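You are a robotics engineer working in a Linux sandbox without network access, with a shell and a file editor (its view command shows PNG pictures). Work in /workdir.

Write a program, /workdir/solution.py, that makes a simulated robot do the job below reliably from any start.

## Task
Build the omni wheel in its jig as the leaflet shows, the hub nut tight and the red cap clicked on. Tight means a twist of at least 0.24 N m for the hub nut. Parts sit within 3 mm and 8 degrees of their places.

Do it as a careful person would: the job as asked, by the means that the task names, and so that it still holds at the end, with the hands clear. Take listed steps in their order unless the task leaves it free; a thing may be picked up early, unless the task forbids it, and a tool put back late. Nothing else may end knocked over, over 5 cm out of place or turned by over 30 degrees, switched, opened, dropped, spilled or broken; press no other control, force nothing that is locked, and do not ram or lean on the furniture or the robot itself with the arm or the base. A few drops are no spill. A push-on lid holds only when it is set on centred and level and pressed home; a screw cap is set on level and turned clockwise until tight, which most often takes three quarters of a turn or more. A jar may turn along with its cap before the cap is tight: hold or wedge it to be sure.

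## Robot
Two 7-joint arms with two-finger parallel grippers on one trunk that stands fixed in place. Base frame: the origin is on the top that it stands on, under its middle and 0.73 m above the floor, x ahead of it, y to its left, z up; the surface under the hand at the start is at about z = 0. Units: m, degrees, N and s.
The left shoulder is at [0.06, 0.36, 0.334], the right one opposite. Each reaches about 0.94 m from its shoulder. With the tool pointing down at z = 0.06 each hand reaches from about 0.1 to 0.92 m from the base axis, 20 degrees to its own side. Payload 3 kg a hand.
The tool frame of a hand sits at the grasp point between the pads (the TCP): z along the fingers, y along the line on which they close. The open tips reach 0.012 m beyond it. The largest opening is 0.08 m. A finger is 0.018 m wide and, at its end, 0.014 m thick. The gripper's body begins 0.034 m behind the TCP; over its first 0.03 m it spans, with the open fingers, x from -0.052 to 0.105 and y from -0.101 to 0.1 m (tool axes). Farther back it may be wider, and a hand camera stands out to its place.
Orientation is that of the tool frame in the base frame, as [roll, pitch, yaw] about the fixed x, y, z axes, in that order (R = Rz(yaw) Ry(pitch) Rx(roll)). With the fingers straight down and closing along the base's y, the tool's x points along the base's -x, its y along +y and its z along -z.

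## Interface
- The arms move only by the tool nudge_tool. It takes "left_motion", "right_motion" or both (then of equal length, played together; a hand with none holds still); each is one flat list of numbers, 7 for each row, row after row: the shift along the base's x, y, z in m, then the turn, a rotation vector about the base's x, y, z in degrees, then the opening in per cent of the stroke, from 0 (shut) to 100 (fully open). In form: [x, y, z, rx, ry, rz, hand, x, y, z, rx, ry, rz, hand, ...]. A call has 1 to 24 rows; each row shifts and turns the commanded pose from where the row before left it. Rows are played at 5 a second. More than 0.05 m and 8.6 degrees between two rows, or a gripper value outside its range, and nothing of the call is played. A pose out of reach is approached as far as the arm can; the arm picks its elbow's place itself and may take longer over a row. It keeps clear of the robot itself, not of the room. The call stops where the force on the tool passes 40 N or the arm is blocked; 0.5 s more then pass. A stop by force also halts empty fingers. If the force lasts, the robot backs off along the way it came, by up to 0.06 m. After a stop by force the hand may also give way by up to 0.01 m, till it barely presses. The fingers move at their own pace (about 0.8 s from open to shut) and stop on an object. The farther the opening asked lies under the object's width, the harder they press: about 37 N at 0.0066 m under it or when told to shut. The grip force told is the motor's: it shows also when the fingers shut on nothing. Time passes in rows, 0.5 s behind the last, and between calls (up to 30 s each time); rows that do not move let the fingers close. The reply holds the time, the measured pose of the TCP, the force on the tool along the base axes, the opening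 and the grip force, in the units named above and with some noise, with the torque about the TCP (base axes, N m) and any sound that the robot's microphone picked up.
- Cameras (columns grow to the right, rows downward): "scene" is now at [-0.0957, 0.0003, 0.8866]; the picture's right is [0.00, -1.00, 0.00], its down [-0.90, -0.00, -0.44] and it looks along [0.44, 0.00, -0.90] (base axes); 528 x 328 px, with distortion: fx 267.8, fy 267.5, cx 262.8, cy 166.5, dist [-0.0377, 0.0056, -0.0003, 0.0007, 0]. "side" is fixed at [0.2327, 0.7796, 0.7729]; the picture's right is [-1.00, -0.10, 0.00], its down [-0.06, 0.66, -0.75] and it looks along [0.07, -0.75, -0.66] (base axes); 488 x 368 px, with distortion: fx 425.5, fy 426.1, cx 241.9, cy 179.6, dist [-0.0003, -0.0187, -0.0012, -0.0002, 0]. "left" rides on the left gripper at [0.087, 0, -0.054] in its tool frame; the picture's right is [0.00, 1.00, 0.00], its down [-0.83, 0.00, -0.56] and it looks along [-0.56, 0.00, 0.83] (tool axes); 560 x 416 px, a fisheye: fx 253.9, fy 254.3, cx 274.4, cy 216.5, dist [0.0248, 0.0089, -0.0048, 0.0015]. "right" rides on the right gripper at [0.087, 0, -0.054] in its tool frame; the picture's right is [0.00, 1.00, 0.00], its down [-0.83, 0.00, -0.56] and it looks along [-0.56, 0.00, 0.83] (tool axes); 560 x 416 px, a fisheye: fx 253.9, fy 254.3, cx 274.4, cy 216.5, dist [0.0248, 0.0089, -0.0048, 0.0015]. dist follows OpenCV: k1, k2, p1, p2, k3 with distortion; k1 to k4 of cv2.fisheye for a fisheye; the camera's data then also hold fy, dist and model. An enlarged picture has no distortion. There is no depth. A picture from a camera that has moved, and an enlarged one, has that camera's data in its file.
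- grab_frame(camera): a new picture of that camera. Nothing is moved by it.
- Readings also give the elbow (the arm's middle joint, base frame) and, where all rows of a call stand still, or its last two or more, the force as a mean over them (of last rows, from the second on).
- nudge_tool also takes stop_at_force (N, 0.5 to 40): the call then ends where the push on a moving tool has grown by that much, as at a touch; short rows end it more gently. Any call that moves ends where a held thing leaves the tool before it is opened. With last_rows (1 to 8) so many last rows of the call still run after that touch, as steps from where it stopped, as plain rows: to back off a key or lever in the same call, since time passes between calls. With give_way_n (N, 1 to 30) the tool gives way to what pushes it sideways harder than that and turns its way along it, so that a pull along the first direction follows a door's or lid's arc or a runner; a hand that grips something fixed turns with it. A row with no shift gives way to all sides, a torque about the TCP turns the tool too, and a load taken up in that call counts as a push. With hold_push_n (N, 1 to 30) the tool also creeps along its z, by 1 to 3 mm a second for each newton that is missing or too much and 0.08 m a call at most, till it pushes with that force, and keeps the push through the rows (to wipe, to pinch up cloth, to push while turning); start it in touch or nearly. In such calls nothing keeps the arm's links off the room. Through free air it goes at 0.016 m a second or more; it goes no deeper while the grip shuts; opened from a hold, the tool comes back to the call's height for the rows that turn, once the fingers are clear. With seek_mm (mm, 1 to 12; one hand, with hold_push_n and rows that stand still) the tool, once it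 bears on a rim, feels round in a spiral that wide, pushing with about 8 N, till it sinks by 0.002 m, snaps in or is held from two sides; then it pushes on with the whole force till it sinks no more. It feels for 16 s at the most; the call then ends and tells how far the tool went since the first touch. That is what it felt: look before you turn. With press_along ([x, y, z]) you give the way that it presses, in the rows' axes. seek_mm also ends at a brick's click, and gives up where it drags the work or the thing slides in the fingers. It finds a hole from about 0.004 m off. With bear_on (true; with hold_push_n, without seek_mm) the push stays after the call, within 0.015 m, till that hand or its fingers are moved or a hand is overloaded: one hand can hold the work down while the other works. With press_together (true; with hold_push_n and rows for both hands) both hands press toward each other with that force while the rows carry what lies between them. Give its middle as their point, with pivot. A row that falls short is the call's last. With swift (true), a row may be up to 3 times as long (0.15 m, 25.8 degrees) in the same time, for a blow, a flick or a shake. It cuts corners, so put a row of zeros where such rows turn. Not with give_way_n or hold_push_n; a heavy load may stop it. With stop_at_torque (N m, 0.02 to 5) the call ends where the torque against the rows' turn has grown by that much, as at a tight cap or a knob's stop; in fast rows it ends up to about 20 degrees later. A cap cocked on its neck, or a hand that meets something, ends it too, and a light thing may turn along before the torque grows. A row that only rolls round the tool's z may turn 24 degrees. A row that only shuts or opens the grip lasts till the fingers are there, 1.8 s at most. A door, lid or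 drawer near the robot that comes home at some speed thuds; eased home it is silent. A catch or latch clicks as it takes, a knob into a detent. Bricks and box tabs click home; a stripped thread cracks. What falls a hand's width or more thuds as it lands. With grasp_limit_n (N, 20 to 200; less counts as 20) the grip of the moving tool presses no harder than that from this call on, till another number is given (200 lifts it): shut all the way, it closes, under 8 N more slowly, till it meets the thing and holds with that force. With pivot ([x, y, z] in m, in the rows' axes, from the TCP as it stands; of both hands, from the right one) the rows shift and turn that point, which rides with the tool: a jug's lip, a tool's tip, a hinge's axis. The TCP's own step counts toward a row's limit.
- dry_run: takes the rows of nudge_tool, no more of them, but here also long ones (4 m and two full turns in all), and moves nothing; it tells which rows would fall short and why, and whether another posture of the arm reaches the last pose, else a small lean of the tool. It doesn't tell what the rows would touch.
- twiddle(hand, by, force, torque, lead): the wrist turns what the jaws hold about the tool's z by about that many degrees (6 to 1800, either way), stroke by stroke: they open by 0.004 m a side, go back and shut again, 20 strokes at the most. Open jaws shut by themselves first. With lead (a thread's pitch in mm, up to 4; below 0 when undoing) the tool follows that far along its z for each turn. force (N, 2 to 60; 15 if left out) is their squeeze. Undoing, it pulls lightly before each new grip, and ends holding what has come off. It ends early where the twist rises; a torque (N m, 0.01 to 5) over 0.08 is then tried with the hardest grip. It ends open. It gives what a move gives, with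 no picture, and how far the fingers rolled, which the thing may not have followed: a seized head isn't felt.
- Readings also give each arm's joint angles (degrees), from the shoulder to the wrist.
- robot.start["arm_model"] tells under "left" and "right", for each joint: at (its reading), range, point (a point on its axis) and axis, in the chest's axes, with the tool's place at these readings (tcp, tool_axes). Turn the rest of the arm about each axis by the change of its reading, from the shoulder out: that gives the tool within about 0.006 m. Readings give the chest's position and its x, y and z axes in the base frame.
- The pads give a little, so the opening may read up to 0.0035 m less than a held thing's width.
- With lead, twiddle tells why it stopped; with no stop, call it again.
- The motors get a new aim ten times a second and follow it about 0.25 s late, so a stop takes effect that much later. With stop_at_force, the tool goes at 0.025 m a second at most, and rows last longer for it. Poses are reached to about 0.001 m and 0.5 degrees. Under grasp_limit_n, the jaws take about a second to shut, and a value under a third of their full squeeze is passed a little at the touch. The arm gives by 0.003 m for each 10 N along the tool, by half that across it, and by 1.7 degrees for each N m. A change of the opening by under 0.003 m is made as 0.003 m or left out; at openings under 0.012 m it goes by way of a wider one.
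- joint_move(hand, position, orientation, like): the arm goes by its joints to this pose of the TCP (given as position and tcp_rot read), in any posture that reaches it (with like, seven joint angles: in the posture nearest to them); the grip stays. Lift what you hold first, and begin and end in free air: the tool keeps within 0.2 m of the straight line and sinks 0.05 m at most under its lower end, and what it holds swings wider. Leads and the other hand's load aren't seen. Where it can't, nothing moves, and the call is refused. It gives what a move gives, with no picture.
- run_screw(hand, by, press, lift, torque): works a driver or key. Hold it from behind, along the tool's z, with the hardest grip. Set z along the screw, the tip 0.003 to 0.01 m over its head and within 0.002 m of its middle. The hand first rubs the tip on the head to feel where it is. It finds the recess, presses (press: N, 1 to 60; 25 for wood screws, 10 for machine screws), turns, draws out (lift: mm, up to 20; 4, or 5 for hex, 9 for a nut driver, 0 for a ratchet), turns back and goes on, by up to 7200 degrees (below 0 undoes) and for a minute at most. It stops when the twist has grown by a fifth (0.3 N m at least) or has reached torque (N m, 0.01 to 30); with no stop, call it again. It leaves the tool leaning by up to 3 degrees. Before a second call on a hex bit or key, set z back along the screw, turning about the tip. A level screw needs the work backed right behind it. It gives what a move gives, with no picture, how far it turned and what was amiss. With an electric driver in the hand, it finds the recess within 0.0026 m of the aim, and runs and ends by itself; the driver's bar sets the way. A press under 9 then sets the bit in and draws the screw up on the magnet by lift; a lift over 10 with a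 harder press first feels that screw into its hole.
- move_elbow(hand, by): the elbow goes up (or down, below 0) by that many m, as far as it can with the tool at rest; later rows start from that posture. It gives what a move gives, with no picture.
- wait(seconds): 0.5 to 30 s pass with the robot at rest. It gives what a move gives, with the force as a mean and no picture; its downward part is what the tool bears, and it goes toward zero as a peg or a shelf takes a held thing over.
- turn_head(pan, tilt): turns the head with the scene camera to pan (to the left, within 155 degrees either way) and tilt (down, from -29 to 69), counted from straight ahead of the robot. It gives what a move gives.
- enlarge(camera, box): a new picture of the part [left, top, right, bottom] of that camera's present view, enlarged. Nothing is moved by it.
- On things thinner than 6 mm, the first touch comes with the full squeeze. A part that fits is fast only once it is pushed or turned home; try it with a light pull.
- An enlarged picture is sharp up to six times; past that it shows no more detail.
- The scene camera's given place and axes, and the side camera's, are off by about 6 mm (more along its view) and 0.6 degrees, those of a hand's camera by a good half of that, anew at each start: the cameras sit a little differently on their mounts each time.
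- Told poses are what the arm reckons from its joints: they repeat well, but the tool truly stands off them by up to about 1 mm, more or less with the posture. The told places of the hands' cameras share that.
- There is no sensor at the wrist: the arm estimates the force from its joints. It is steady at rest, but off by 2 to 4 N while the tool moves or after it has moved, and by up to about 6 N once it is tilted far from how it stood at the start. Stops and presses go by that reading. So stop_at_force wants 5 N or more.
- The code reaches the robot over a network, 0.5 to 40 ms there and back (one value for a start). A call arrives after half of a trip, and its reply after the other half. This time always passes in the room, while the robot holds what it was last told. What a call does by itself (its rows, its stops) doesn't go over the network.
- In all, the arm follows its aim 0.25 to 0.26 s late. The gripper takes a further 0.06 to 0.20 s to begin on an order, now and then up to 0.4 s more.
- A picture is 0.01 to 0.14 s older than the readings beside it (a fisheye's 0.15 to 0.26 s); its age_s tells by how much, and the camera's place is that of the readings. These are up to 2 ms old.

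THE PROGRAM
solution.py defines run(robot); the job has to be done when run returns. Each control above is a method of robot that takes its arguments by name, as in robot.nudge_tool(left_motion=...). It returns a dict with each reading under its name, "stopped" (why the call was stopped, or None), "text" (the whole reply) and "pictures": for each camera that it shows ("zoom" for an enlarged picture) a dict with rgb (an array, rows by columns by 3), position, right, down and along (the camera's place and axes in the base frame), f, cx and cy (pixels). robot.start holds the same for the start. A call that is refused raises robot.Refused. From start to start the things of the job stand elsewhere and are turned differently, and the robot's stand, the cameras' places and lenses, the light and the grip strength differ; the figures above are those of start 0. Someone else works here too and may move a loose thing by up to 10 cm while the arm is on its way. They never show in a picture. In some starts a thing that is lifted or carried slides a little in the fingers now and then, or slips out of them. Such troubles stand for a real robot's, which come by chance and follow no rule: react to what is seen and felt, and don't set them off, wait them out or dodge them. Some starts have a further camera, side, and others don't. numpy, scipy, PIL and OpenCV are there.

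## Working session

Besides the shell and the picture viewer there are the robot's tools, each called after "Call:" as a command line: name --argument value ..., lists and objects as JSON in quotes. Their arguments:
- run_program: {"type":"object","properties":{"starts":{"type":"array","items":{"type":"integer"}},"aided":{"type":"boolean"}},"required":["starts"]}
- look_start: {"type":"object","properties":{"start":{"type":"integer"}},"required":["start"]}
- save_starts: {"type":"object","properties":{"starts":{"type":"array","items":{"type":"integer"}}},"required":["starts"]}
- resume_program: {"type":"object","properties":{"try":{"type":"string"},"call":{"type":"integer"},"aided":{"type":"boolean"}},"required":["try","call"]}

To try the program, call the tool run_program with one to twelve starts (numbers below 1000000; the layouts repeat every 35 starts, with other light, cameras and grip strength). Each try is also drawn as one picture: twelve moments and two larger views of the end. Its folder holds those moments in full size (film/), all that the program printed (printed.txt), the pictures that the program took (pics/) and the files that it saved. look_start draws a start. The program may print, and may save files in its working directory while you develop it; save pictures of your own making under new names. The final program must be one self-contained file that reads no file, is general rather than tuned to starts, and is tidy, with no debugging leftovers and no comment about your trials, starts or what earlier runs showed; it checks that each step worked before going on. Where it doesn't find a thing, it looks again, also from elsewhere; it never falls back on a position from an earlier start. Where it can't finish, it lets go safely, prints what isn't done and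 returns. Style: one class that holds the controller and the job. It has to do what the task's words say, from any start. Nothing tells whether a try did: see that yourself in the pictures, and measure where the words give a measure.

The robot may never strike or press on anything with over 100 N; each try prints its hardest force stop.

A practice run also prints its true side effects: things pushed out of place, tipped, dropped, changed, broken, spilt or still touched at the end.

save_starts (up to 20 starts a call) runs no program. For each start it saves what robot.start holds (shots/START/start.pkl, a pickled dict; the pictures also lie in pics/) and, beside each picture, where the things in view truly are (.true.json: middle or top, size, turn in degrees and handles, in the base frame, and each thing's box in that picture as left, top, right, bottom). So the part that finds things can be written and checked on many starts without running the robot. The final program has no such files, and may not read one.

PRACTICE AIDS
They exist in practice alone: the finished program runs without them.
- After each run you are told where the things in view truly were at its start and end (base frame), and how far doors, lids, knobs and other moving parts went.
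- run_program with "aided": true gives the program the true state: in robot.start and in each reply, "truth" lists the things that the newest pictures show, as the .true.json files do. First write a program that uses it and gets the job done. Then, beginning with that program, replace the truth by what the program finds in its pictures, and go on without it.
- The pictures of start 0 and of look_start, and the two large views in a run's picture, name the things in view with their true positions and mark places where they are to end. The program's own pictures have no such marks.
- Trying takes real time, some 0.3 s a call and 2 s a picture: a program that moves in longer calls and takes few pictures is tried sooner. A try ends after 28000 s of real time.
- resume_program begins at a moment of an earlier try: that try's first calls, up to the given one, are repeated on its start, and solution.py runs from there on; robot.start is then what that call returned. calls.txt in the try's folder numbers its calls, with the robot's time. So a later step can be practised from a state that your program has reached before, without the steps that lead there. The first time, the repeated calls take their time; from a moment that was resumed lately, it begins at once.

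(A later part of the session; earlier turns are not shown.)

```bash
cd /workdir && cat src/b_shapes.py src/c_vision.py
```

```text
# ------------------------------------------------------------------ shapes, in millimetres

def line(a, b, pitch=2.0):
    """Edge samples: rows of a point and the edge's direction there."""
    a, b = np.array(a, float), np.array(b, float)
    count = max(2, int(np.linalg.norm(b - a) / pitch))
    points = a + (np.arange(count)[:, None] + 1) / (count + 1) * (b - a)
    return np.hstack([points, np.tile(unit(b - a), (count, 1))])


def arc(radius, z, pitch=2.0, first=0, last=360, x=0, y=0):
    count = max(8, int(radius * (last - first) * DEG / pitch))
    angle = np.radians(first + (np.arange(count) + 0.5) / count * (last - first))
    c, s = np.cos(angle), np.sin(angle)
    return np.stack([x + radius * c, y + radius * s, z + 0 * c, -s, c, 0 * c], 1)


def rotated(edges, R):
    return np.hstack([edges[:, :3] @ R.T, edges[:, 3:] @ R.T])


def fourfold(*edges):
    return np.vstack([rotated(np.vstack(edges), spin(2, 90 * k)) for k in range(4)])


def square(half, z, pitch=2.0):
    return fourfold(line((half, -half, z), (half, half, z), pitch))


def contour(heights, radii, eye):
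    """The two sides of a round body about z, as the eye sees them."""
    radii = radii + 0 * heights
    slope = np.gradient(radii, heights)
    cosine = (radii + slope * (eye[2] - heights)) / max(np.hypot(eye[0], eye[1]), 1e-6)
    sides = []
    for sign in (1, -1):
        angle = np.arctan2(eye[1], eye[0]) + sign * np.arccos(np.clip(cosine, -1, 1))
        points = np.stack([radii * np.cos(angle), radii * np.sin(angle), heights], 1)
        sides.append(np.hstack([points, unit(np.gradient(points, axis=0))])[np.abs(cosine) < 1])
    return np.vstack(sides)


def outside(*excess):
    """The signed distance from a body, given by how far a point lies beyond each of its bounds."""
    return np.sqrt(sum(np.maximum(e, 0) ** 2 for e in excess)) + np.minimum(np.max(excess, 0), 0)


def block(P, x, y, low, high):
    return outside(np.abs(P[..., 0]) - x, np.abs(P[..., 1]) - y,
                   np.maximum(low - P[..., 2], P[..., 2] - high))


def drum(P, radius, low, high):
    return outside(np.hypot(P[..., 0], P[..., 1]) - radius, np.maximum(low - P[..., 2], P[..., 2] - high))


class Shape:
    """A rigid body: sharp edges, round sides (heights, radii, axes) and a signed distance."""

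    def __init__(self, edges, solid, rounds=()):
        self.edges, self.solid, self.rounds = np.vstack(edges), solid, rounds
        low, high = self.edges[:, :3].min(0), self.edges[:, :3].max(0)
        self.middle = (low + high) / 2 * MM
        self.radius = np.linalg.norm(self.edges[:, :3] * MM - self.middle, axis=1).max()
        self.height = high[2] * MM

    def distance(self, points):
        return self.solid(points / MM) * MM

    def hides(self, points, eye):
        """Which of the points the body hides from the eye."""
        ray, gone = unit(eye - points), np.full(len(points), 0.8 * MM)
        hidden, open_ = np.zeros(len(points), bool), np.arange(len(points))
        end = np.minimum(np.linalg.norm(eye - points, axis=1), ((self.middle - points) * ray).sum(1) + self.radius)
        while len(open_):
            gap = self.distance(points[open_] + gone[open_, None] * ray[open_])
            hidden[open_] = gap < -0.08 * MM
            gone[open_] += np.maximum(gap, 0.8 * MM)
            open_ = open_[~hidden[open_] & (gone[open_] < end[open_])]
        return hidden

    def outline(self, eye):
        """The points and directions of the edges that an eye sees."""
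        edges = np.vstack([self.edges] + [rotated(contour(heights, radii, eye / MM @ axes), axes)
                                          for heights, radii, axes in self.rounds])
        edges = edges[~self.hides(edges[:, :3] * MM, eye)]
        return edges[:, :3] * MM, edges[:, 3:]


def jig_shape():
    screws = fourfold(arc(3.8, 17.2, x=59.7, y=59.7))
    return Shape([square(70, 16, 4), square(70, 0, 8), square(18.7, 16), screws],
                 lambda P: np.maximum(block(P, 70, 70, 0, 16), -block(P, 18.7, 18.7, 8, 20)))


def hub_shape(lowest=0):
    """The hub from that height up: a square foot, a square post and a threaded stud."""
    edges = [square(18, 8), square(18, 0.2), square(7.9, 79.6, 1), arc(4.15, 92, 1),
             fourfold(line((7.8, 7.8, 8), (7.8, 7.8, 79)))]
    edges = np.vstack(edges)
    return Shape([edges[edges[:, 2] >= lowest]],
                 lambda P: np.min([block(P, 18, 18, 0, 8), block(P, 7.7, 7.7, 0, 79.6), drum(P, 4.15, 0, 92)], 0),
                 [(np.arange(81, 91.0), 5.0, np.eye(3))])


def plate_shape(hole_turn, is_cover):
    """A carrier or a cover: a disc with four bays and a square hole; slots in one, a boss on the other."""
    thick, top = (10.5, 20.5) if is_cover else (15.5, 15.5)
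    edges = [rotated(square(8.38, top, 1.5), spin(2, hole_turn))]
    for z, pitch in ((thick, 2.0), (0.1, 4.0)):
        edges.append(fourfold(line((29.05, -20, z), (29.05, 20, z), pitch), arc(53, z, pitch, 23, 67),
                              *[line((29, y, z), (49, y, z), pitch) for y in (-20, 20)]))
    if is_cover:
        edges += [arc(15.9, top), arc(15.9, thick)]
    else:
        for y in (-1, 1):
            edges.append(fourfold(line((39.2, 25.3 * y, top), (44.8, 25.3 * y, top), 1.5),
                                  *[line((x, 20 * y, top), (x, 25.3 * y, top), 1.5) for x in (39.2, 44.8)]))

    def solid(P):
        far, near = np.abs(P[..., :2]).max(-1), np.abs(P[..., :2]).min(-1)
        body = np.maximum(drum(P, 53, 0, thick), -outside(29 - far, near - 20))
        body = np.minimum(body, drum(P, 15.9, 0, top))
        return np.maximum(body, -block(P @ spin(2, hole_turn), 8.4, 8.4, -50, 50))

    return Shape(edges, solid)


def roller_shape():
    """A barrel on an axle along y; its origin is its middle."""
    lying = spin(0, -90)
    along = np.linspace(-18, 18, 25)

    def girth(y):
        return 12 - 3.5 * (y / 19.3) ** 2

    def solid(P):
        r, y = np.hypot(P[..., 0], P[..., 2]), np.abs(P[..., 1])
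        return np.minimum(outside(r + 0.1 - girth(np.minimum(y, 19.3)), y - 19.3), outside(r - 2.4, y - 24.3))

    ends = [rotated(arc(r, sign * y, 1.5), lying) for r, y in ((8.5, 19.3), (2.5, 24.3)) for sign in (1, -1)]
    axle = [(sign * np.arange(20.5, 24), 2.5, lying) for sign in (1, -1)]
    return Shape(ends, solid, [(along, girth(along), lying)] + axle)


def nut_shape():
    return Shape([arc(17.4, 13), arc(17.7, 0.2), arc(7, 21, 1.5), arc(8, 20, 1.5)],
                 lambda P: np.minimum(drum(P, 17.4, 0, 13), drum(P, 8, 0, 20)),
                 [(np.arange(1, 13.0, 2), 17.8, np.eye(3)), (np.arange(14, 20.0, 1.5), 8.0, np.eye(3))])


def cap_shape():
    return Shape([arc(12.95, 13.8, 1.5), arc(12.95, 0.1, 1.5)], lambda P: drum(P, 12.95, 0, 13.8),
                 [(np.arange(1, 13.0, 1.5), 13.0, np.eye(3))])


def rack_shape():
    """Two pairs of rails along x on a board."""
    rails = [(sign * near, sign * (near + 5)) for near in (13, 58) for sign in (1, -1)]
    edges = [line((-100, y, 22.5), (100, y, 22.5), 5) for rail in rails for y in rail]
    edges += [line((x, a, 22.5), (x, b, 22.5), 1.2) for a, b in rails for x in (-100, 100)]
    edges += [line((x, -58, 3), (x, 58, 3), 3) for x in (-100, 100)]

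    def solid(P):
        folded = np.stack([P[..., 0], np.abs(np.abs(P[..., 1]) - 38) - 22.5, P[..., 2]], -1)
        return np.minimum(block(folded, 100, 2.5, 0, 22.5), block(P, 100, 66, 0, 3))

    return Shape(edges, solid)


# ------------------------------------------------------------------ pictures

class Picture:
    """A picture with its camera; mount is the twist by which the camera is off its told place."""

    def __init__(self, data, mount):
        axes = Rotation.from_matrix(np.stack([data[k] for k in ("right", "down", "along")], 1))
        self.told = frame(data["position"], axes.as_matrix())
        self.camera = twisted(self.told, mount)
        self.data = data
        self.rgb = data["rgb"]
        self.size = np.array(self.rgb.shape[1::-1])
        self.smooth = cv2.GaussianBlur(self.rgb.astype(np.float32), (0, 0), 0.9)
        grain = self.smooth[:, 2:] - self.smooth[:, :-2]
        self.grain = max(float(np.median(np.linalg.norm(grain, axis=2))) / 2, 0.3)

    def project(self, points):
        local = carry(inverse(self.camera), points)
        x, y, z = local[..., 0], local[..., 1], local[..., 2]
        model, k = self.data.get("model"), self.data.get("dist")
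        if model == "fisheye":
            r = np.hypot(x, y) + 1e-12
            t = np.arctan2(r, z)
            scale = t * (1 + t**2 * (k[0] + t**2 * (k[1] + t**2 * (k[2] + t**2 * k[3])))) / r
            x, y, seen = x * scale, y * scale, t < 1.08
        else:
            seen = z > 0.3 * np.hypot(x, y)
            x, y = x / np.where(seen, z, 1), y / np.where(seen, z, 1)
            if model == "radial":
                r2 = x * x + y * y
                scale = 1 + r2 * (k[0] + r2 * (k[1] + r2 * k[4]))
                x, y = (x * scale + 2 * k[2] * x * y + k[3] * (r2 + 2 * x * x),
                        y * scale + 2 * k[3] * x * y + k[2] * (r2 + 2 * y * y))
        f = self.data["f"]
        pixels = np.stack([f * x + self.data["cx"], self.data.get("fy", f) * y + self.data["cy"]], -1)
        return np.where(seen[..., None], pixels, -1e4)

    def shows(self, pixels, border=3):
        return ((pixels > border) & (pixels < self.size - 1 - border)).all(-1)

    def sample(self, pixels):
        """The colours at a two-dimensional array of pixels."""
        return cv2.remap(self.smooth, pixels.astype(np.float32), None, cv2.INTER_CUBIC,
                         borderMode=cv2.BORDER_REPLICATE)


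class Sighting:
    """A shape fitted to a picture: its pose, that pose's information matrix, and the share of
    its visible edges that the picture bears out."""

    def __init__(self, shape, picture, start, others=()):
        self.shape, self.picture, self.pose, self.others = shape, picture, start, others
        self.information, self.score, self.cover = np.zeros((6, 6)), 0.0, 0.0

    def edges(self):
        """The visible edge points in the picture, their normals, and how they move with a twist."""
        eye = self.picture.camera[:3, 3]
        local, along = self.shape.outline(carry(inverse(self.pose), eye))
        points = carry(self.pose, local)
        pixels = self.picture.project(points)
        keep = self.picture.shows(pixels)
        for shape, place in self.others:
            keep &= ~shape.hides(carry(inverse(place), points), carry(inverse(place), eye))
        self.cover = keep.mean() if len(keep) else 0.0
        local, along, points, pixels = local[keep], along[keep], points[keep], pixels[keep]
        flow = np.stack([self.picture.project(points + 1e-5 * axis) - pixels
                         for axis in self.pose[:3, :3].T], -1) / 1e-5
        tangent = unit(np.einsum("nij,nj->ni", flow, along))
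        normal = np.stack([-tangent[:, 1], tangent[:, 0]], 1)
        shift = np.einsum("ni,nij->nj", normal, flow)
        return pixels, normal, np.hstack([shift, np.cross(local, shift)])

    def steps(self, pixels, normal, reach):
        """The colour steps along each normal: offsets, and strengths from 0 to 1 (0: no step)."""
        offsets = np.arange(-reach - 1.5, reach + 1.6, 0.5)
        tangent = np.stack([normal[:, 1], -normal[:, 0]], 1)
        line = pixels[:, None] + offsets[:, None] * normal[:, None]
        profile = sum(self.picture.sample(line + k * tangent[:, None]) for k in (-3, -1.5, 0, 1.5, 3)) / 5
        slope = np.linalg.norm(profile[:, 2:] - profile[:, :-2], axis=-1)
        before, here, after = slope[:, :-2], slope[:, 1:-1], slope[:, 2:]
        peak = (here > before) & (here >= after) & self.picture.shows(line[:, 2:-2])
        fine = np.where(peak, 0.25 * (after - before) / np.maximum(2 * here - before - after, 1e-6), 0)
        return offsets[2:-2] + fine, peak * here**2 / (here**2 + (3 * self.picture.grain) ** 2)

    def search(self, span):
        """Moves to the best pose on a grid of twists within the span."""
        pixels, normal, jacobian = self.edges()
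        free = np.flatnonzero(span)
        if len(pixels) < 10 or not len(free):
            return self
        sway = np.sqrt((jacobian[:, free] ** 2).mean(0)) * span[free]
        pitch = max(1.0, (np.prod(2 * np.maximum(sway, 1)) / 12000) ** (1 / len(free)))
        grid = np.stack(np.meshgrid(*[np.linspace(-s, s, 2 * int(np.ceil(w / pitch)) + 1)
                                      for s, w in zip(span[free], sway)]), -1).reshape(-1, len(free))
        moves = (grid @ jacobian[:, free].T).astype(np.float32)
        offsets, strength = self.steps(pixels, normal, np.ceil(np.abs(moves).max()) + 1)
        width = 2 * max(0.8, 0.7 * pitch)
        table = strength.copy()
        for k in range(1, int(3 * width) + 1):
            fade = np.exp(-0.5 * (k / width) ** 2)
            table[:, k:] = np.maximum(table[:, k:], fade * strength[:, :-k])
            table[:, :-k] = np.maximum(table[:, :-k], fade * strength[:, k:])
        columns = np.rint(2 * moves).astype(int) + table.shape[1] // 2
        twist = np.zeros(6)
        twist[free] = grid[table[np.arange(len(pixels)), columns].sum(1).argmax()]
        self.pose = twisted(self.pose, twist)
        return self

    def refine(self, sigma, prior=None):
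        """Robust least squares on the nearest steps; sigma tells how far the pose may leave the prior."""
        prior = self.pose if prior is None else prior
        firmness = 1 / np.maximum(sigma, 1e-6) ** 2
        for widths in ((2.5, 2.0, 1.5), (1.3, 1.0, 0.8, 0.8)):
            pixels, normal, jacobian = self.edges()
            if len(pixels) < 10:
                return self
            offsets, strength = self.steps(pixels, normal, 3 * np.ceil(widths[0]))
            twist, rows = np.zeros(6), np.arange(len(pixels))
            for width in widths:
                weight = strength * np.exp(-0.5 * ((offsets - (jacobian @ twist)[:, None]) / width) ** 2)
                best = weight.argmax(1)
                weighted = jacobian.T * weight[rows, best] / 4
                self.information = weighted @ jacobian
                twist = np.linalg.solve(self.information + np.diag(firmness),
                                        weighted @ offsets[rows, best] + firmness * twist_between(self.pose, prior))
            self.pose = twisted(self.pose, twist)
        self.score = weight[rows, best].mean()
        return self
```

```bash
cd /workdir && cat dev/lib.py dev/kin.py tmp/tr.py tmp/mm.py
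```

```text
import numpy as np, cv2, pickle
from scipy.spatial.transform import Rotation as Rot
def Rz(a): return Rot.from_euler('z',a,degrees=True).as_matrix()
def Ry(a): return Rot.from_euler('y',a,degrees=True).as_matrix()
def Rx(a): return Rot.from_euler('x',a,degrees=True).as_matrix()
DOWN=np.diag([-1.,1,-1])
def project(c,P):
    P=np.atleast_2d(P)-np.array(c['position'])
    X=np.stack([P@np.array(c[k]) for k in('right','down','along')],-1)
    fy=c.get('fy',c['f']); m=c.get('model')
    if m=='fisheye':
        r=np.hypot(X[...,0],X[...,1])+1e-12; t=np.arctan2(r,X[...,2]); k=c['dist']
        td=t*(1+k[0]*t**2+k[1]*t**4+k[2]*t**6+k[3]*t**8); x=X[...,0]/r*td; y=X[...,1]/r*td
    else:
        x=X[...,0]/X[...,2]; y=X[...,1]/X[...,2]
        if m=='radial':
            k=c['dist']; r2=x*x+y*y; s=1+k[0]*r2+k[1]*r2**2+k[4]*r2**3
            x,y=x*s+2*k[2]*x*y+k[3]*(r2+2*x*x), y*s+k[2]*(r2+2*y*y)+2*k[3]*x*y
    return np.stack([c['f']*x+c['cx'],fy*y+c['cy']],-1)
class Dev:
    def __init__(s,robot):
        s.r=robot; s.st=robot.start; s.log=[]; s.open={'left':100,'right':100}
        s.cams={k:{a:b for a,b in v.items() if a!='rgb'} for k,v in robot.start['pictures'].items()}
    def pose(s,h): return np.array(s.st[h+'_position']),Rot.from_euler('xyz',s.st[h+'_tcp_rot'],degrees=True).as_matrix()
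    def rows(s,h,rows,**k):
        s.st=s.r.nudge_tool(**{h+'_motion':[float(x) for x in np.ravel(rows)]},**k); return s.st
    def go(s,h,p,R=None,op=None,step=0.04,**k):
        p0,R0=s.pose(h)
        if R is None: R=R0
        if op is not None: s.open[h]=op
        d=np.array(p)-p0; w=Rot.from_matrix(R@R0.T).as_rotvec(degrees=True)
        n=int(max(np.linalg.norm(d)/step,np.linalg.norm(w)/8)+1)
        rows=[[*(d/n),*(w/n),s.open[h]]]*n
        for i in range(0,n,24):
            s.rows(h,rows[i:i+24],**k)
            if s.st['stopped']: print('STOP',s.st['stopped']); break
        p1,R1=s.pose(h)
        print(h,'go',np.round(p,4),'err',np.round((p1-p)*1e3,1),round(Rot.from_matrix(R@R1.T).magnitude()*57.3,2),'F',s.st[h+'_force'],'q',s.st[h+'_joint angles'],'t',s.st['time'])
    def handcam(s,h):
        p,R=s.pose(h); c=dict(s.cams.get(h) or dict(f=253.9,fy=254.3,cx=274.4,cy=216.5,dist=[0.0248, 0.0089, -0.0048, 0.0015],model='fisheye'))
        c.update(position=p+R@[0.087,0,-0.054],right=R@[0,1,0],down=R@[-0.828,0,-0.561],along=R@[-0.561,0,0.828]); return c
    def zoom(s,cam,P,rad,tag=''):
        c=s.handcam(cam) if cam in('left','right') else s.cams[cam]
        d=np.array(P)-c['position']; d/=np.linalg.norm(d); a=np.cross(d,c['down']); a/=np.linalg.norm(a); b=np.cross(d,a)
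        uv=project(c,np.array([P+rad*v for v in(a,-a,b,-b)]))
        W,H={'scene':(528,328),'side':(488,368)}.get(cam,(560,416))
        box=[int(max(0,uv[:,0].min())),int(max(0,uv[:,1].min())),int(min(W,uv[:,0].max())),int(min(H,uv[:,1].max()))]
        z=s.r.enlarge(camera=cam,box=box)['pictures']['zoom']
        s.log.append(dict(tag=tag,cam=cam,pic=z,box=box,st={k:v for k,v in s.st.items() if k!='pictures'}))
        return z
    def grab(s,cam,tag=''):
        z=s.r.grab_frame(camera=cam)['pictures'][cam]
        s.log.append(dict(tag=tag,cam=cam,pic=z,st={k:v for k,v in s.st.items() if k!='pictures'}))
        return z
    def save(s): pickle.dump(s.log,open('log.pkl','wb'))
LO=np.array([-164,-99,-164,6,-164,-33,-209.]); HI=np.array([164,99,164,174,164,179,119.])
def _r(ax,a):
    a=np.radians(a); c,s=np.cos(a),np.sin(a); M=np.zeros(a.shape+(3,3)); i,j=(ax+1)%3,(ax+2)%3
    M[...,ax,ax]=1; M[...,i,i]=c; M[...,j,j]=c; M[...,j,i]=s; M[...,i,j]=-s; return M
SH=np.array([0.06,-0.36,0.334]); MIR=np.array([1,-1,1.])
def fk(h,q):
    q=np.asarray(q,float)
    R3=_r(2,q[...,0])@_r(1,q[...,1])@_r(2,q[...,2]); E=SH+R3@[0.0825,0,0.316]
    R4=R3@_r(1,q[...,3]); W=E+R4@[-0.0825,0,0.384]
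    R6=R4@_r(2,q[...,4])@_r(1,q[...,5]); P=W+R6@[-0.088,0,0.207]; R=R6@_r(2,q[...,6])
    if h=='left': return P*MIR,R*MIR[:,None]*MIR,E*MIR,W*MIR
    return P,R,E,W
def ik(h,p,R,step=3):
    p=np.array(p,float)
    if h=='left': p=p*MIR; R=R*MIR[:,None]*MIR
    q7=np.arange(LO[6],HI[6],step); R6=R@_r(2,-q7)
    D=p-R6@[-0.088,0,0.207]-SH; d2=(D*D).sum(1)
    a,b=np.hypot(.0825,.316),np.hypot(.0825,.384)
    with np.errstate(invalid='ignore'):
        q4=np.degrees(np.arccos((d2-a*a-b*b)/(2*a*b))+np.arctan2(.0825,.316)+np.arctan2(.0825,.384))
        D4=np.einsum('nji,j->ni',_r(1,q4),[.0825,0,.316])+[-.0825,0,.384]
        D6=np.einsum('nji,nj->ni',R6,D); out=[]
        for sg in(1,-1):
            x5=sg*np.sqrt(D4[:,0]**2-D6[:,1]**2)
            q5=np.degrees(np.arctan2(-D6[:,1]/D4[:,0],x5/D4[:,0]))
            q6=np.degrees(np.arctan2(x5,D4[:,2])-np.arctan2(D6[:,0],D6[:,2])); q6=(q6+90)%360-90
            R3=R6@_r(1,-q6)@_r(2,-q5)@_r(1,-q4)
            for s in(1,-1):
                q2=s*np.degrees(np.arccos(R3[:,2,2])); q1=np.degrees(np.arctan2(s*R3[:,1,2],s*R3[:,0,2])); q3=np.degrees(np.arctan2(s*R3[:,2,1],-s*R3[:,2,0]))
                out.append(np.stack([q1,q2,q3,q4,q5,q6,q7],1))
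    Q=np.concatenate(out); return Q[((Q>LO)&(Q<HI)).all(1)]
def best(h,p,R):
    Q=ik(h,p,R,1)
    if not len(Q): return None
    m=np.minimum(Q-LO,HI-Q); E=fk(h,Q)[2]
    c=(np.maximum(0,12-m)**2).sum(1)*0.5+np.abs(Q[:,2])*0.3+np.abs(Q[:,4])*0.1-E[:,2]*100
    return Q[np.argmin(c)]
def jm(d,h,p,R,q=None):
    q=best(h,p,R) if q is None else q
    if q is None: print('no ik',h,p); return False
    t=d.st['time']
    try: d.st=d.r.joint_move(hand=h,position=[float(x) for x in p],orientation=[float(x) for x in Rot.from_matrix(R).as_euler('xyz',degrees=True)],like=[float(x) for x in q])
    except d.r.Refused as e: print('refused',h,p,np.round(q),e); return False
    p1,R1=d.pose(h)
    print(h,'jm',np.round(p,3),'err',np.round((p1-p)*1e3,1),round(Rot.from_matrix(R@R1.T).magnitude()*57.3,2),'q',np.round(q),'dq',np.round(np.array(d.st[h+'_joint angles'])-q,1),'dt',round(d.st['time']-t,1),d.st['stopped'])
    return True
import json,glob,pickle,numpy as np
def truth(s):
    T={}
    for f in glob.glob(f'shots/{s}/pics/*.true.json'):
        for t in json.load(open(f))['things']:
            T[(t['name'],tuple(t['centre']))]=t
    return list(T.values())
if __name__=='__main__':
  for s in range(35):
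    T=truth(s); d=pickle.load(open(f'shots/{s}/start.pkl','rb'))
    o=f'{s:2d} '
    for n in ['wheel hub','roller carrier','carrier cover','hub nut','hub cap','wheel leaflet']:
        for t in T:
            if t['name']==n: o+=f"{n.split()[1][:4]}({t['centre'][0]:.2f},{t['centre'][1]:.2f},{t['yaw']:.0f}) "
    R=[t for t in T if t['name']=='wheel roller']
    c=np.mean([t['centre'] for t in R],0)
    o+=f"R{len(R)}({c[0]:.2f},{c[1]:.2f},{R[0]['yaw']:.0f})"
    oth=set(t['name'] for t in T)-{'wheel hub','roller carrier','carrier cover','hub nut','hub cap','wheel leaflet','wheel roller'}
    print(o,oth or '')
    #print('    ',d['left_position'],d['right_position'],d['chest position'],d['head pan, tilt'], d['left_tcp_rot'], d['right_tcp_rot'])
import sys,cv2,numpy as np
# usage: mm.py out ncols scale files...
out=sys.argv[1]; nc=int(sys.argv[2]); sc=float(sys.argv[3]); fs=sys.argv[4:]
ims=[cv2.imread(f) for f in fs]
h=max(i.shape[0] for i in ims); w=max(i.shape[1] for i in ims)
o=[]
for f,i in zip(fs,ims):
    c=np.zeros((h,w,3),np.uint8); c[:i.shape[0],:i.shape[1]]=i
    c=cv2.resize(c,None,fx=sc,fy=sc,interpolation=cv2.INTER_AREA if sc<1 else cv2.INTER_CUBIC)
    cv2.putText(c,f.split('/')[-1][:-4],(3,12),0,0.4,(0,255,0),1); o.append(c)
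while len(o)%nc: o.append(o[0]*0)
cv2.imwrite(out,np.vstack([np.hstack(o[i:i+nc]) for i in range(0,len(o),nc)]))
```

View /workdir/start0/pics/000_scene.png

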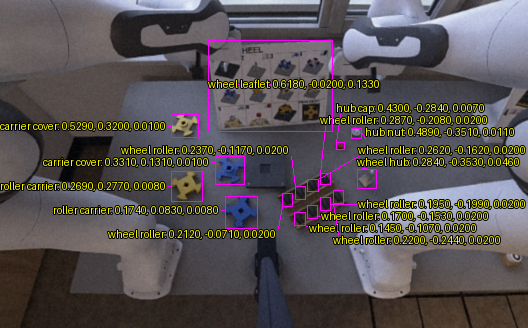

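```bash
cd /workdir && ls start0/pics shots/2 shots/2/pics && cat shots/0/pics/*scene*.true.json | head -c 5000; echo; python3 tmp/tr.py; cat tmp/geo4.py
```

```text
shots/2:
pics
start.pkl

shots/2/pics:
000_left.json
000_left.png
000_left.true.json
000_right.json
000_right.png
000_right.true.json
000_scene.json
000_scene.png
000_scene.true.json
000_side.json
000_side.png
000_side.true.json

start0/pics:
000_left.json
000_left.png
000_right.json
000_right.png
000_scene.json
000_scene.png
000_side.json
000_side.png
{"time_s": 0.0, "things": [{"name": "wheel hub", "centre": [0.284, -0.353, 0.046], "size": [0.036, 0.036, 0.092], "yaw": -147.0, "tilt": 0, "foot_top_z": [0.0, 0.092], "box": [357, 169, 376, 188]}, {"name": "roller carrier", "centre": [0.174, 0.083, 0.008], "size": [0.098, 0.098, 0.016], "yaw": -142.0, "tilt": 0, "foot_top_z": [0.0, 0.016], "box": [225, 196, 257, 228]}, {"name": "wheel roller", "centre": [0.145, -0.107, 0.02], "size": [0.024, 0.022, 0.049], "yaw": -61.0, "tilt": 90, "foot_top_z": [0.007, 0.033], "box": [294, 212, 305, 225]}, {"name": "wheel roller", "centre": [0.17, -0.153, 0.02], "size": [0.024, 0.022, 0.049], "yaw": -61.0, "tilt": 90, "foot_top_z": [0.007, 0.033], "box": [307, 205, 317, 218]}, {"name": "wheel roller", "centre": [0.195, -0.199, 0.02], "size": [0.024, 0.022, 0.049], "yaw": -61.0, "tilt": 90, "foot_top_z": [0.007, 0.033], "box": [320, 197, 330, 210]}, {"name": "wheel roller", "centre": [0.22, -0.244, 0.02], "size": [0.024, 0.022, 0.049], "yaw": -61.0, "tilt": 90, "foot_top_z": [0.007, 0.033], "box": [333, 190, 343, 203]}, {"name": "carrier cover", "centre": [0.331, 0.131, 0.01], "size": [0.098, 0.098, 0.02], "yaw": -104.0, "tilt": 0, "foot_top_z": [0.0, 0.021], "box": [215, 156, 244, 184]}, {"name": "roller carrier", "centre":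 [0.269, 0.277, 0.008], "size": [0.098, 0.098, 0.016], "yaw": -58.0, "tilt": 0, "foot_top_z": [0.0, 0.016], "box": [171, 171, 202, 201]}, {"name": "wheel roller", "centre": [0.212, -0.071, 0.02], "size": [0.024, 0.022, 0.049], "yaw": -61.0, "tilt": 90, "foot_top_z": [0.007, 0.033], "box": [282, 193, 292, 206]}, {"name": "wheel roller", "centre": [0.237, -0.117, 0.02], "size": [0.024, 0.022, 0.049], "yaw": -61.0, "tilt": 90, "foot_top_z": [0.007, 0.033], "box": [295, 186, 305, 199]}, {"name": "wheel roller", "centre": [0.262, -0.162, 0.02], "size": [0.024, 0.022, 0.049], "yaw": -61.0, "tilt": 90, "foot_top_z": [0.007, 0.033], "box": [307, 179, 318, 191]}, {"name": "wheel roller", "centre": [0.287, -0.208, 0.02], "size": [0.024, 0.022, 0.049], "yaw": -61.0, "tilt": 90, "foot_top_z": [0.007, 0.033], "box": [320, 173, 330, 184]}, {"name": "carrier cover", "centre": [0.529, 0.32, 0.01], "size": [0.098, 0.098, 0.02], "yaw": -109.0, "tilt": 0, "foot_top_z": [0.0, 0.021], "box": [171, 114, 198, 137]}, {"name": "hub nut", "centre": [0.489, -0.351, 0.011], "size": [0.036, 0.036, 0.021], "yaw": -76.0, "tilt": 0, "foot_top_z": [0.0, 0.021], "box": [351, 128, 361, 138]}, {"name": "hub cap", "centre": [0.43, -0.284, 0.007], "size": [0.026, 0.026, 0.014], "yaw": 52.0, "tilt": 0, "foot_top_z": [0.0, 0.014], "box": [336, 142, 344, 149]}, {"name": "wheel leaflet", "centre": [0.618, -0.02, 0.133], "size": [0.42, 0.193, 0.265], "yaw": -85.0, "tilt": 0, "foot_top_z": [0.0, 0.265], "box": [208, 40, 332, 131]}]}
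 0 hub(0.28,-0.35,-147) carr(0.17,0.08,-142) carr(0.27,0.28,-58) cove(0.33,0.13,-104) cove(0.53,0.32,-109) nut(0.49,-0.35,-76) cap(0.43,-0.28,52) leaf(0.62,-0.02,-85) R8(0.22,-0.16,-61) 
 1 hub(0.45,0.01,-115) carr(0.15,0.10,-43) carr(0.21,0.32,136) cove(0.39,0.26,-55) cove(0.35,0.46,1) nut(0.09,-0.20,-52) cap(0.45,-0.29,114) leaf(0.62,0.15,-84) R8(0.28,-0.12,-93) 
 2 hub(0.74,-0.07,-75) carr(0.19,-0.22,-7) carr(0.01,-0.17,8) cove(0.15,0.01,-173) cove(0.08,0.16,18) nut(0.66,0.10,17) cap(0.33,-0.20,176) leaf(0.42,0.28,-4) R8(0.60,-0.06,4) 
 3 hub(0.30,-0.47,101) carr(0.20,-0.02,-151) carr(0.16,0.23,-154) cove(0.34,0.05,-1) cove(0.44,0.21,127) nut(0.15,-0.24,6) cap(0.45,-0.39,-10) leaf(0.63,-0.12,-87) R8(0.29,-0.31,-93) 
 4 hub(0.13,-0.24,166) carr(0.18,0.11,-166) carr(0.22,0.25,24) cove(0.34,0.06,-168) cove(0.38,0.21,152) nut(0.16,-0.15,-156) cap(0.41,-0.38,-91) R8(0.30,-0.39,-103) {'roller holder'}
 5 hub(0.45,0.02,-12) carr(0.14,0.11,28) carr(0.27,0.31,12) cove(0.42,0.16,166) cove(0.48,0.39,108) nut(0.44,-0.32,115) cap(0.35,-0.24,115) leaf(0.62,0.07,-85) R8(0.17,-0.09,-87) 
 6 hub(0.11,-0.23,-14) carr(0.23,0.09,83) carr(0.26,0.24,87) cove(0.39,0.03,-89) cove(0.46,0.30,12) nut(0.19,-0.35,-88) cap(0.44,-0.41,-4) leaf(0.58,-0.11,-90) R8(0.33,-0.29,-91) 
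 7 hub(0.48,-0.41,-72) carr(0.14,0.01,54) carr(0.38,0.06,176) cove(0.09,0.16,50) cove(0.37,0.24,169) nut(0.47,-0.06,-44) cap(0.44,-0.35,120) leaf(0.65,-0.10,-87) R8(0.31,-0.32,-95) 
 8 hub(0.14,-0.05,13) carr(0.19,0.10,-174) carr(0.04,0.17,24) cove(0.37,0.09,140) cove(0.27,0.32,-128) nut(0.43,-0.07,-150) cap(0.27,-0.50,-43) leaf(0.59,-0.04,-90) R8(0.28,-0.26,-113) 
 9 hub(0.43,-0.22,-108) carr(0.14,0.15,139) carr(0.22,0.50,135) cove(0.36,0.26,146) cove(0.38,0.41,-162) nut(0.36,-0.22,29) cap(0.35,-0.04,-112) leaf(0.61,0.09,-93) R8(0.18,-0.13,-100) 
10 hub(0.43,0.00,73) carr(0.17,0.18,60) carr(0.26,0.39,76) cove(0.34,0.16,-1) cove(0.46,0.33,-95) nut(0.18,0.04,175) cap(0.40,-0.18,33) leaf(0.61,-0.11,-97) R8(0.26,-0.25,-111) 
11 hub(0.21,-0.06,-22) carr(0.12,0.11,-99) carr(0.13,0.48,94) cove(0.25,0.33,-40) cove(0.37,0.59,104) nut(0.14,-0.20,7) cap(0.57,-0.01,76) leaf(0.56,0.26,-93) R8(0.35,-0.03,-94) 
12 hub(0.40,0.24,-155) carr(0.02,0.50,66) carr(0.28,0.57,87) cove(0.31,0.40,-169) cove(0.44,0.59,-14) nut(0.29,-0.14,43) cap(0.40,-0.06,21) leaf(0.56,0.27,-93) R8(0.17,0.04,-79) 
13 hub(0.41,-0.50,-132) carr(0.40,0.05,57) carr(0.24,0.27,26) cove(0.16,-0.07,169) cove(0.53,0.20,88) nut(0.45,-0.14,-171) cap(0.52,-0.48,175) leaf(0.62,-0.15,-83) R8(0.35,-0.30,-94) 
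14 hub(0.55,0.10,-133) carr(0.26,-0.17,164) carr(0.07,-0.12,173) cove(0.44,-0.16,109) cove(0.26,0.08,93) nut(0.55,-0.19,172) cap(0.71,0.02,177) leaf(0.54,0.27,-3) R8(0.70,-0.11,0) 
15 hub(0.44,-0.27,-124) carr(0.17,0.05,121) carr(0.21,0.26,137) cove(0.37,0.18,113) cove(0.52,0.31,102) nut(0.49,-0.05,-115) cap(0.52,-0.26,32) leaf(0.64,-0.01,-93) R8(0.28,-0.21,-67) 
16 hub(0.46,-0.26,80) carr(0.14,-0.06,33) carr(0.21,0.12,-129) cove(0.41,0.10,28) cove(0.61,0.16,-130) nut(0.18,-0.21,-44) cap(0.44,-0.20,96) leaf(0.62,-0.17,-91) R8(0.30,-0.33,-90) 
17 hub(0.15,-0.26,-34) carr(0.14,0.09,16) carr(0.24,0.29,-3) cove(0.40,0.27,169) cove(0.37,0.46,-28) nut(0.45,-0.09,105) cap(0.17,-0.08,73) leaf(0.62,0.04,-98) R8(0.30,-0.10,-95) 
18 hub(0.43,-0.16,-55) carr(0.18,0.04,-100) carr(0.24,0.40,-152) cove(0.32,0.25,-42) cove(0.49,0.22,12) nut(0.35,0.10,-177) cap(0.33,-0.39,26) leaf(0.61,-0.10,-97) R8(0.30,-0.19,-92) 
19 hub(0.20,-0.04,-26) carr(0.17,0.14,-104) carr(0.29,0.32,-57) cove(0.38,0.16,116) cove(0.53,0.24,-93) nut(0.44,-0.30,149) cap(0.28,-0.41,-173) leaf(0.62,-0.10,-96) R8(0.25,-0.25,-97) 
20 hub(0.45,-0.10,93) carr(0.17,0.14,-61) carr(0.22,0.41,2) cove(0.33,0.26,14) cove(0.38,0.48,-22) nut(0.42,-0.18,-87) cap(0.57,-0.17,-145) leaf(0.61,0.11,-86) R8(0.23,-0.14,-114) 
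21 hub(0.45,0.04,-118) carr(0.10,0.12,43) carr(0.19,0.30,-94) cove(0.33,0.16,89) cove(0.48,0.28,21) nut(0.40,-0.14,75) cap(0.46,-0.04,117) leaf(0.60,-0.07,-93) R8(0.24,-0.22,-90) 
22 hub(0.52,-0.46,128) carr(0.11,-0.16,-73) carr(0.13,0.17,114) cove(0.30,0.06,-86) cove(0.44,0.19,-67) cap(0.23,-0.41,-141) leaf(0.61,-0.16,-85) R8(0.35,-0.35,-80) {'roller holder'}
23 hub(0.17,0.10,94) carr(0.28,0.32,5) carr(0.28,0.48,84) cove(0.42,0.25,-95) cove(0.49,0.51,-16) nut(0.39,-0.08,89) cap(0.51,-0.19,106) leaf(0.61,0.15,-91) R8(0.23,-0.16,-114) 
24 hub(0.44,-0.13,-2) carr(0.16,0.07,83) carr(0.15,0.23,-166) cove(0.39,0.17,128) cove(0.44,0.33,138) nut(0.17,-0.05,133) cap(0.27,-0.10,-129) leaf(0.61,-0.10,-82) R8(0.23,-0.26,-80) 
25 hub(0.07,-0.20,-78) carr(0.09,0.15,-10) carr(0.22,0.35,-18) cove(0.33,0.20,76) cove(0.38,0.38,-105) nut(0.41,0.06,107) cap(0.25,-0.34,-31) leaf(0.57,0.02,-88) R8(0.28,-0.17,-93) 
26 hub(0.57,-0.14,-163) carr(0.19,0.05,83) carr(0.24,0.26,142) cove(0.41,0.26,-152) cove(0.34,0.42,-161) nut(0.31,-0.30,92) cap(0.41,-0.15,-106) leaf(0.62,0.16,-83) R8(0.22,-0.15,-87) 
27 hub(0.14,-0.08,-153) carr(0.24,0.06,7) carr(0.25,0.29,-25) cove(0.39,0.07,-66) cove(0.49,0.29,129) nut(0.47,-0.17,-91) cap(0.50,-0.43,-86) leaf(0.65,-0.11,-89) R8(0.35,-0.37,-104) 
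28 hub(0.45,-0.20,25) carr(0.14,0.12,-99) carr(0.20,0.44,87) cove(0.31,0.28,-55) cove(0.45,0.42,2) nut(0.18,0.03,-89) cap(0.23,0.02,-93) leaf(0.58,0.09,-83) R8(0.27,-0.16,-63) 
29 hub(0.41,-0.03,168) carr(0.17,0.10,-61) carr(0.22,0.37,51) cove(0.36,0.19,-75) cove(0.38,0.35,175) nut(0.18,-0.10,19) cap(0.29,-0.12,149) R8(0.29,-0.27,-96) {'second right window handle'}
30 hub(0.36,-0.06,94) carr(0.06,0.14,143) carr(0.28,0.47,130) cove(0.30,0.24,115) cove(0.47,0.38,123) nut(0.17,0.13,96) cap(0.32,-0.35,-117) leaf(0.57,-0.01,-98) R8(0.24,-0.19,-83) 
31 hub(0.47,0.11,-100) carr(0.26,-0.24,68) carr(0.10,-0.19,90) cove(0.47,-0.20,-12) cove(0.13,-0.02,10) nut(0.70,0.10,74) cap(0.53,0.10,-68) leaf(0.45,0.27,-4) R8(0.67,-0.06,-9) 
32 hub(0.10,-0.21,-134) carr(0.29,0.37,14) carr(0.27,0.52,168) cove(0.10,0.13,-45) cove(0.43,0.43,-70) nut(0.12,-0.05,170) cap(0.31,-0.22,-77) leaf(0.55,0.04,-101) R8(0.29,-0.07,-100) 
33 hub(0.53,-0.24,95) carr(0.12,0.01,-180) carr(0.22,0.30,38) cove(0.38,0.18,-90) cove(0.43,0.35,72) nut(0.43,0.08,-177) cap(0.41,-0.12,16) R8(0.24,-0.18,-109) {'second left window handle'}
34 hub(0.45,0.07,96) carr(0.12,0.14,94) carr(0.24,0.35,124) cove(0.40,0.23,-88) cove(0.41,0.38,-28) nut(0.21,0.11,8) cap(0.36,-0.32,83) leaf(0.61,-0.04,-91) R8(0.22,-0.22,-113) 
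import sys,pickle; sys.path.insert(0,'tmp')
exec(open('src/a_geom.py').read()); exec(open('src/c_vision.py').read())
import geo2; from geo2 import L5,L6,V,seg,arc,sq,four,visible
class Dim:
    def __init__(s,fn,x): s.fn,s.x=fn,x
    def outline(s,eye):
        E,v=s.fn(s.x,eye*1e3); return E[v,:3]*1e-3,E[v,3:]
def draw(s,sc=1.3,gain=1.4):
    im=cv2.resize(np.clip(s.picture.rgb[:,:,::-1]*gain,0,255).astype(np.uint8),None,fx=sc,fy=sc)
    for p in s.edges()[0]: cv2.circle(im,tuple(np.round((p+.5)*sc-.5).astype(int)),1,(0,255,0),-1)
    return im
def dims(S,fn,x,free,sig=spread(9,9,9,1,1,9),n=3):
    # shared dimensions, own pose in each view
    for it in range(n):
        data=[]
        for s in S:
            s.shape=Dim(fn,x); s.refine(sig)
            eye=carry(inverse(s.pose),s.picture.camera[:3,3])*1e3; E,v=fn(x,eye); px=s.picture.project(carry(s.pose,E[:,:3]*1e-3)); v=v&s.picture.shows(px)
            p,nn,J=s.edges(); o,st=s.steps(p,nn,6); w=st*np.exp(-.5*(o/(2.5 if it==0 else 1.2))**2); b=w.argmax(1); r=np.arange(len(p))
            D=np.stack([((s.picture.project(carry(s.pose,fn({**x,k:x[k]+.01},eye)[0][v,:3]*1e-3))-p)*nn).sum(1)/.01 for k in free],1)
            data.append((J,D,o[r,b],w[r,b]))
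        m=len(free); N=m+6*len(S); H=np.zeros((N,N)); g=np.zeros(N)
        for i,(J,D,o,w) in enumerate(data):
            A=np.zeros((len(o),N)); A[:,:m]=D; A[:,m+6*i:m+6*i+6]=J; H+=A.T*w@A; g+=A.T*w@o
        H+=np.diag(np.r_[np.ones(m)*.5,np.tile(4/np.maximum(sig,1e-6)**2,len(S))]); d=np.linalg.solve(H,g)
        x={**x,**{k:x[k]+e for k,e in zip(free,d)}}
        for i,s in enumerate(S): s.pose=twisted(s.pose,d[m+6*i:m+6*i+6])
    for s in S: s.shape=Dim(fn,x); s.refine(sig)
    print({k:round(float(x[k]),2) for k in free},[round(float(s.score),2) for s in S]); return x
def show(S):
    for s in S: print('   ',(s.pose[:3,3]*1e3).round(2),Rotation.from_matrix(s.pose[:3,:3]).as_euler('xyz',degrees=True).round(2))
def handeye(S,fixz):
    def res(p):
        J=pose(*p[6:9],p[9]); r=[p[:6]/spread(3,3,3,.4,.4,.4),[(p[8])/(1e-5 if fixz else .01)]]
        for s in S:
            d=twist_between(twisted(s.picture.told,p[:6])@inverse(s.picture.camera)@s.pose,J)
            C=np.linalg.inv(s.information)+np.diag(spread(.2,.2,.2,.05,.05,.05)**2); r.append(np.linalg.cholesky(np.linalg.inv(C)).T@d)
        return np.concatenate(r)
    r=least_squares(res,np.r_[np.zeros(6),S[0].pose[:3,3],0],x_scale='jac'); print('mount',(r.x[:6]/spread(1,1,1,1,1,1)).round(2),'jig',(r.x[6:9]*1e3).round(2),r.x[9].round(2),'chi',r.fun[7:].reshape(-1,6).round(1).tolist()); return r.x[:6]
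if __name__=='__main__':
    x=dict(h=70,t=16,p=18.6,s=60,sr=4,sz=1.5); M={}
    for nm,L in(('left',L5),('right',L6)):
        S=[Sighting(Dim(geo2.jig,x),Picture(v,np.zeros(6)),pose(.3294,0,0)).search(spread(6,6,6,0,0,1.5)).refine(spread(3,3,3,1,1,1)) for v in V(L,'jig')]
        dims(S,geo2.jig,x,['p','s','sr','sz']); show(S); M[nm]=handeye(S,nm=='left')
    pickle.dump(M,open('tmp/mount.pkl','wb'))
    cv2.imwrite('tmp/a.png',np.hstack([draw(s) for s in S[3:5]]))
```

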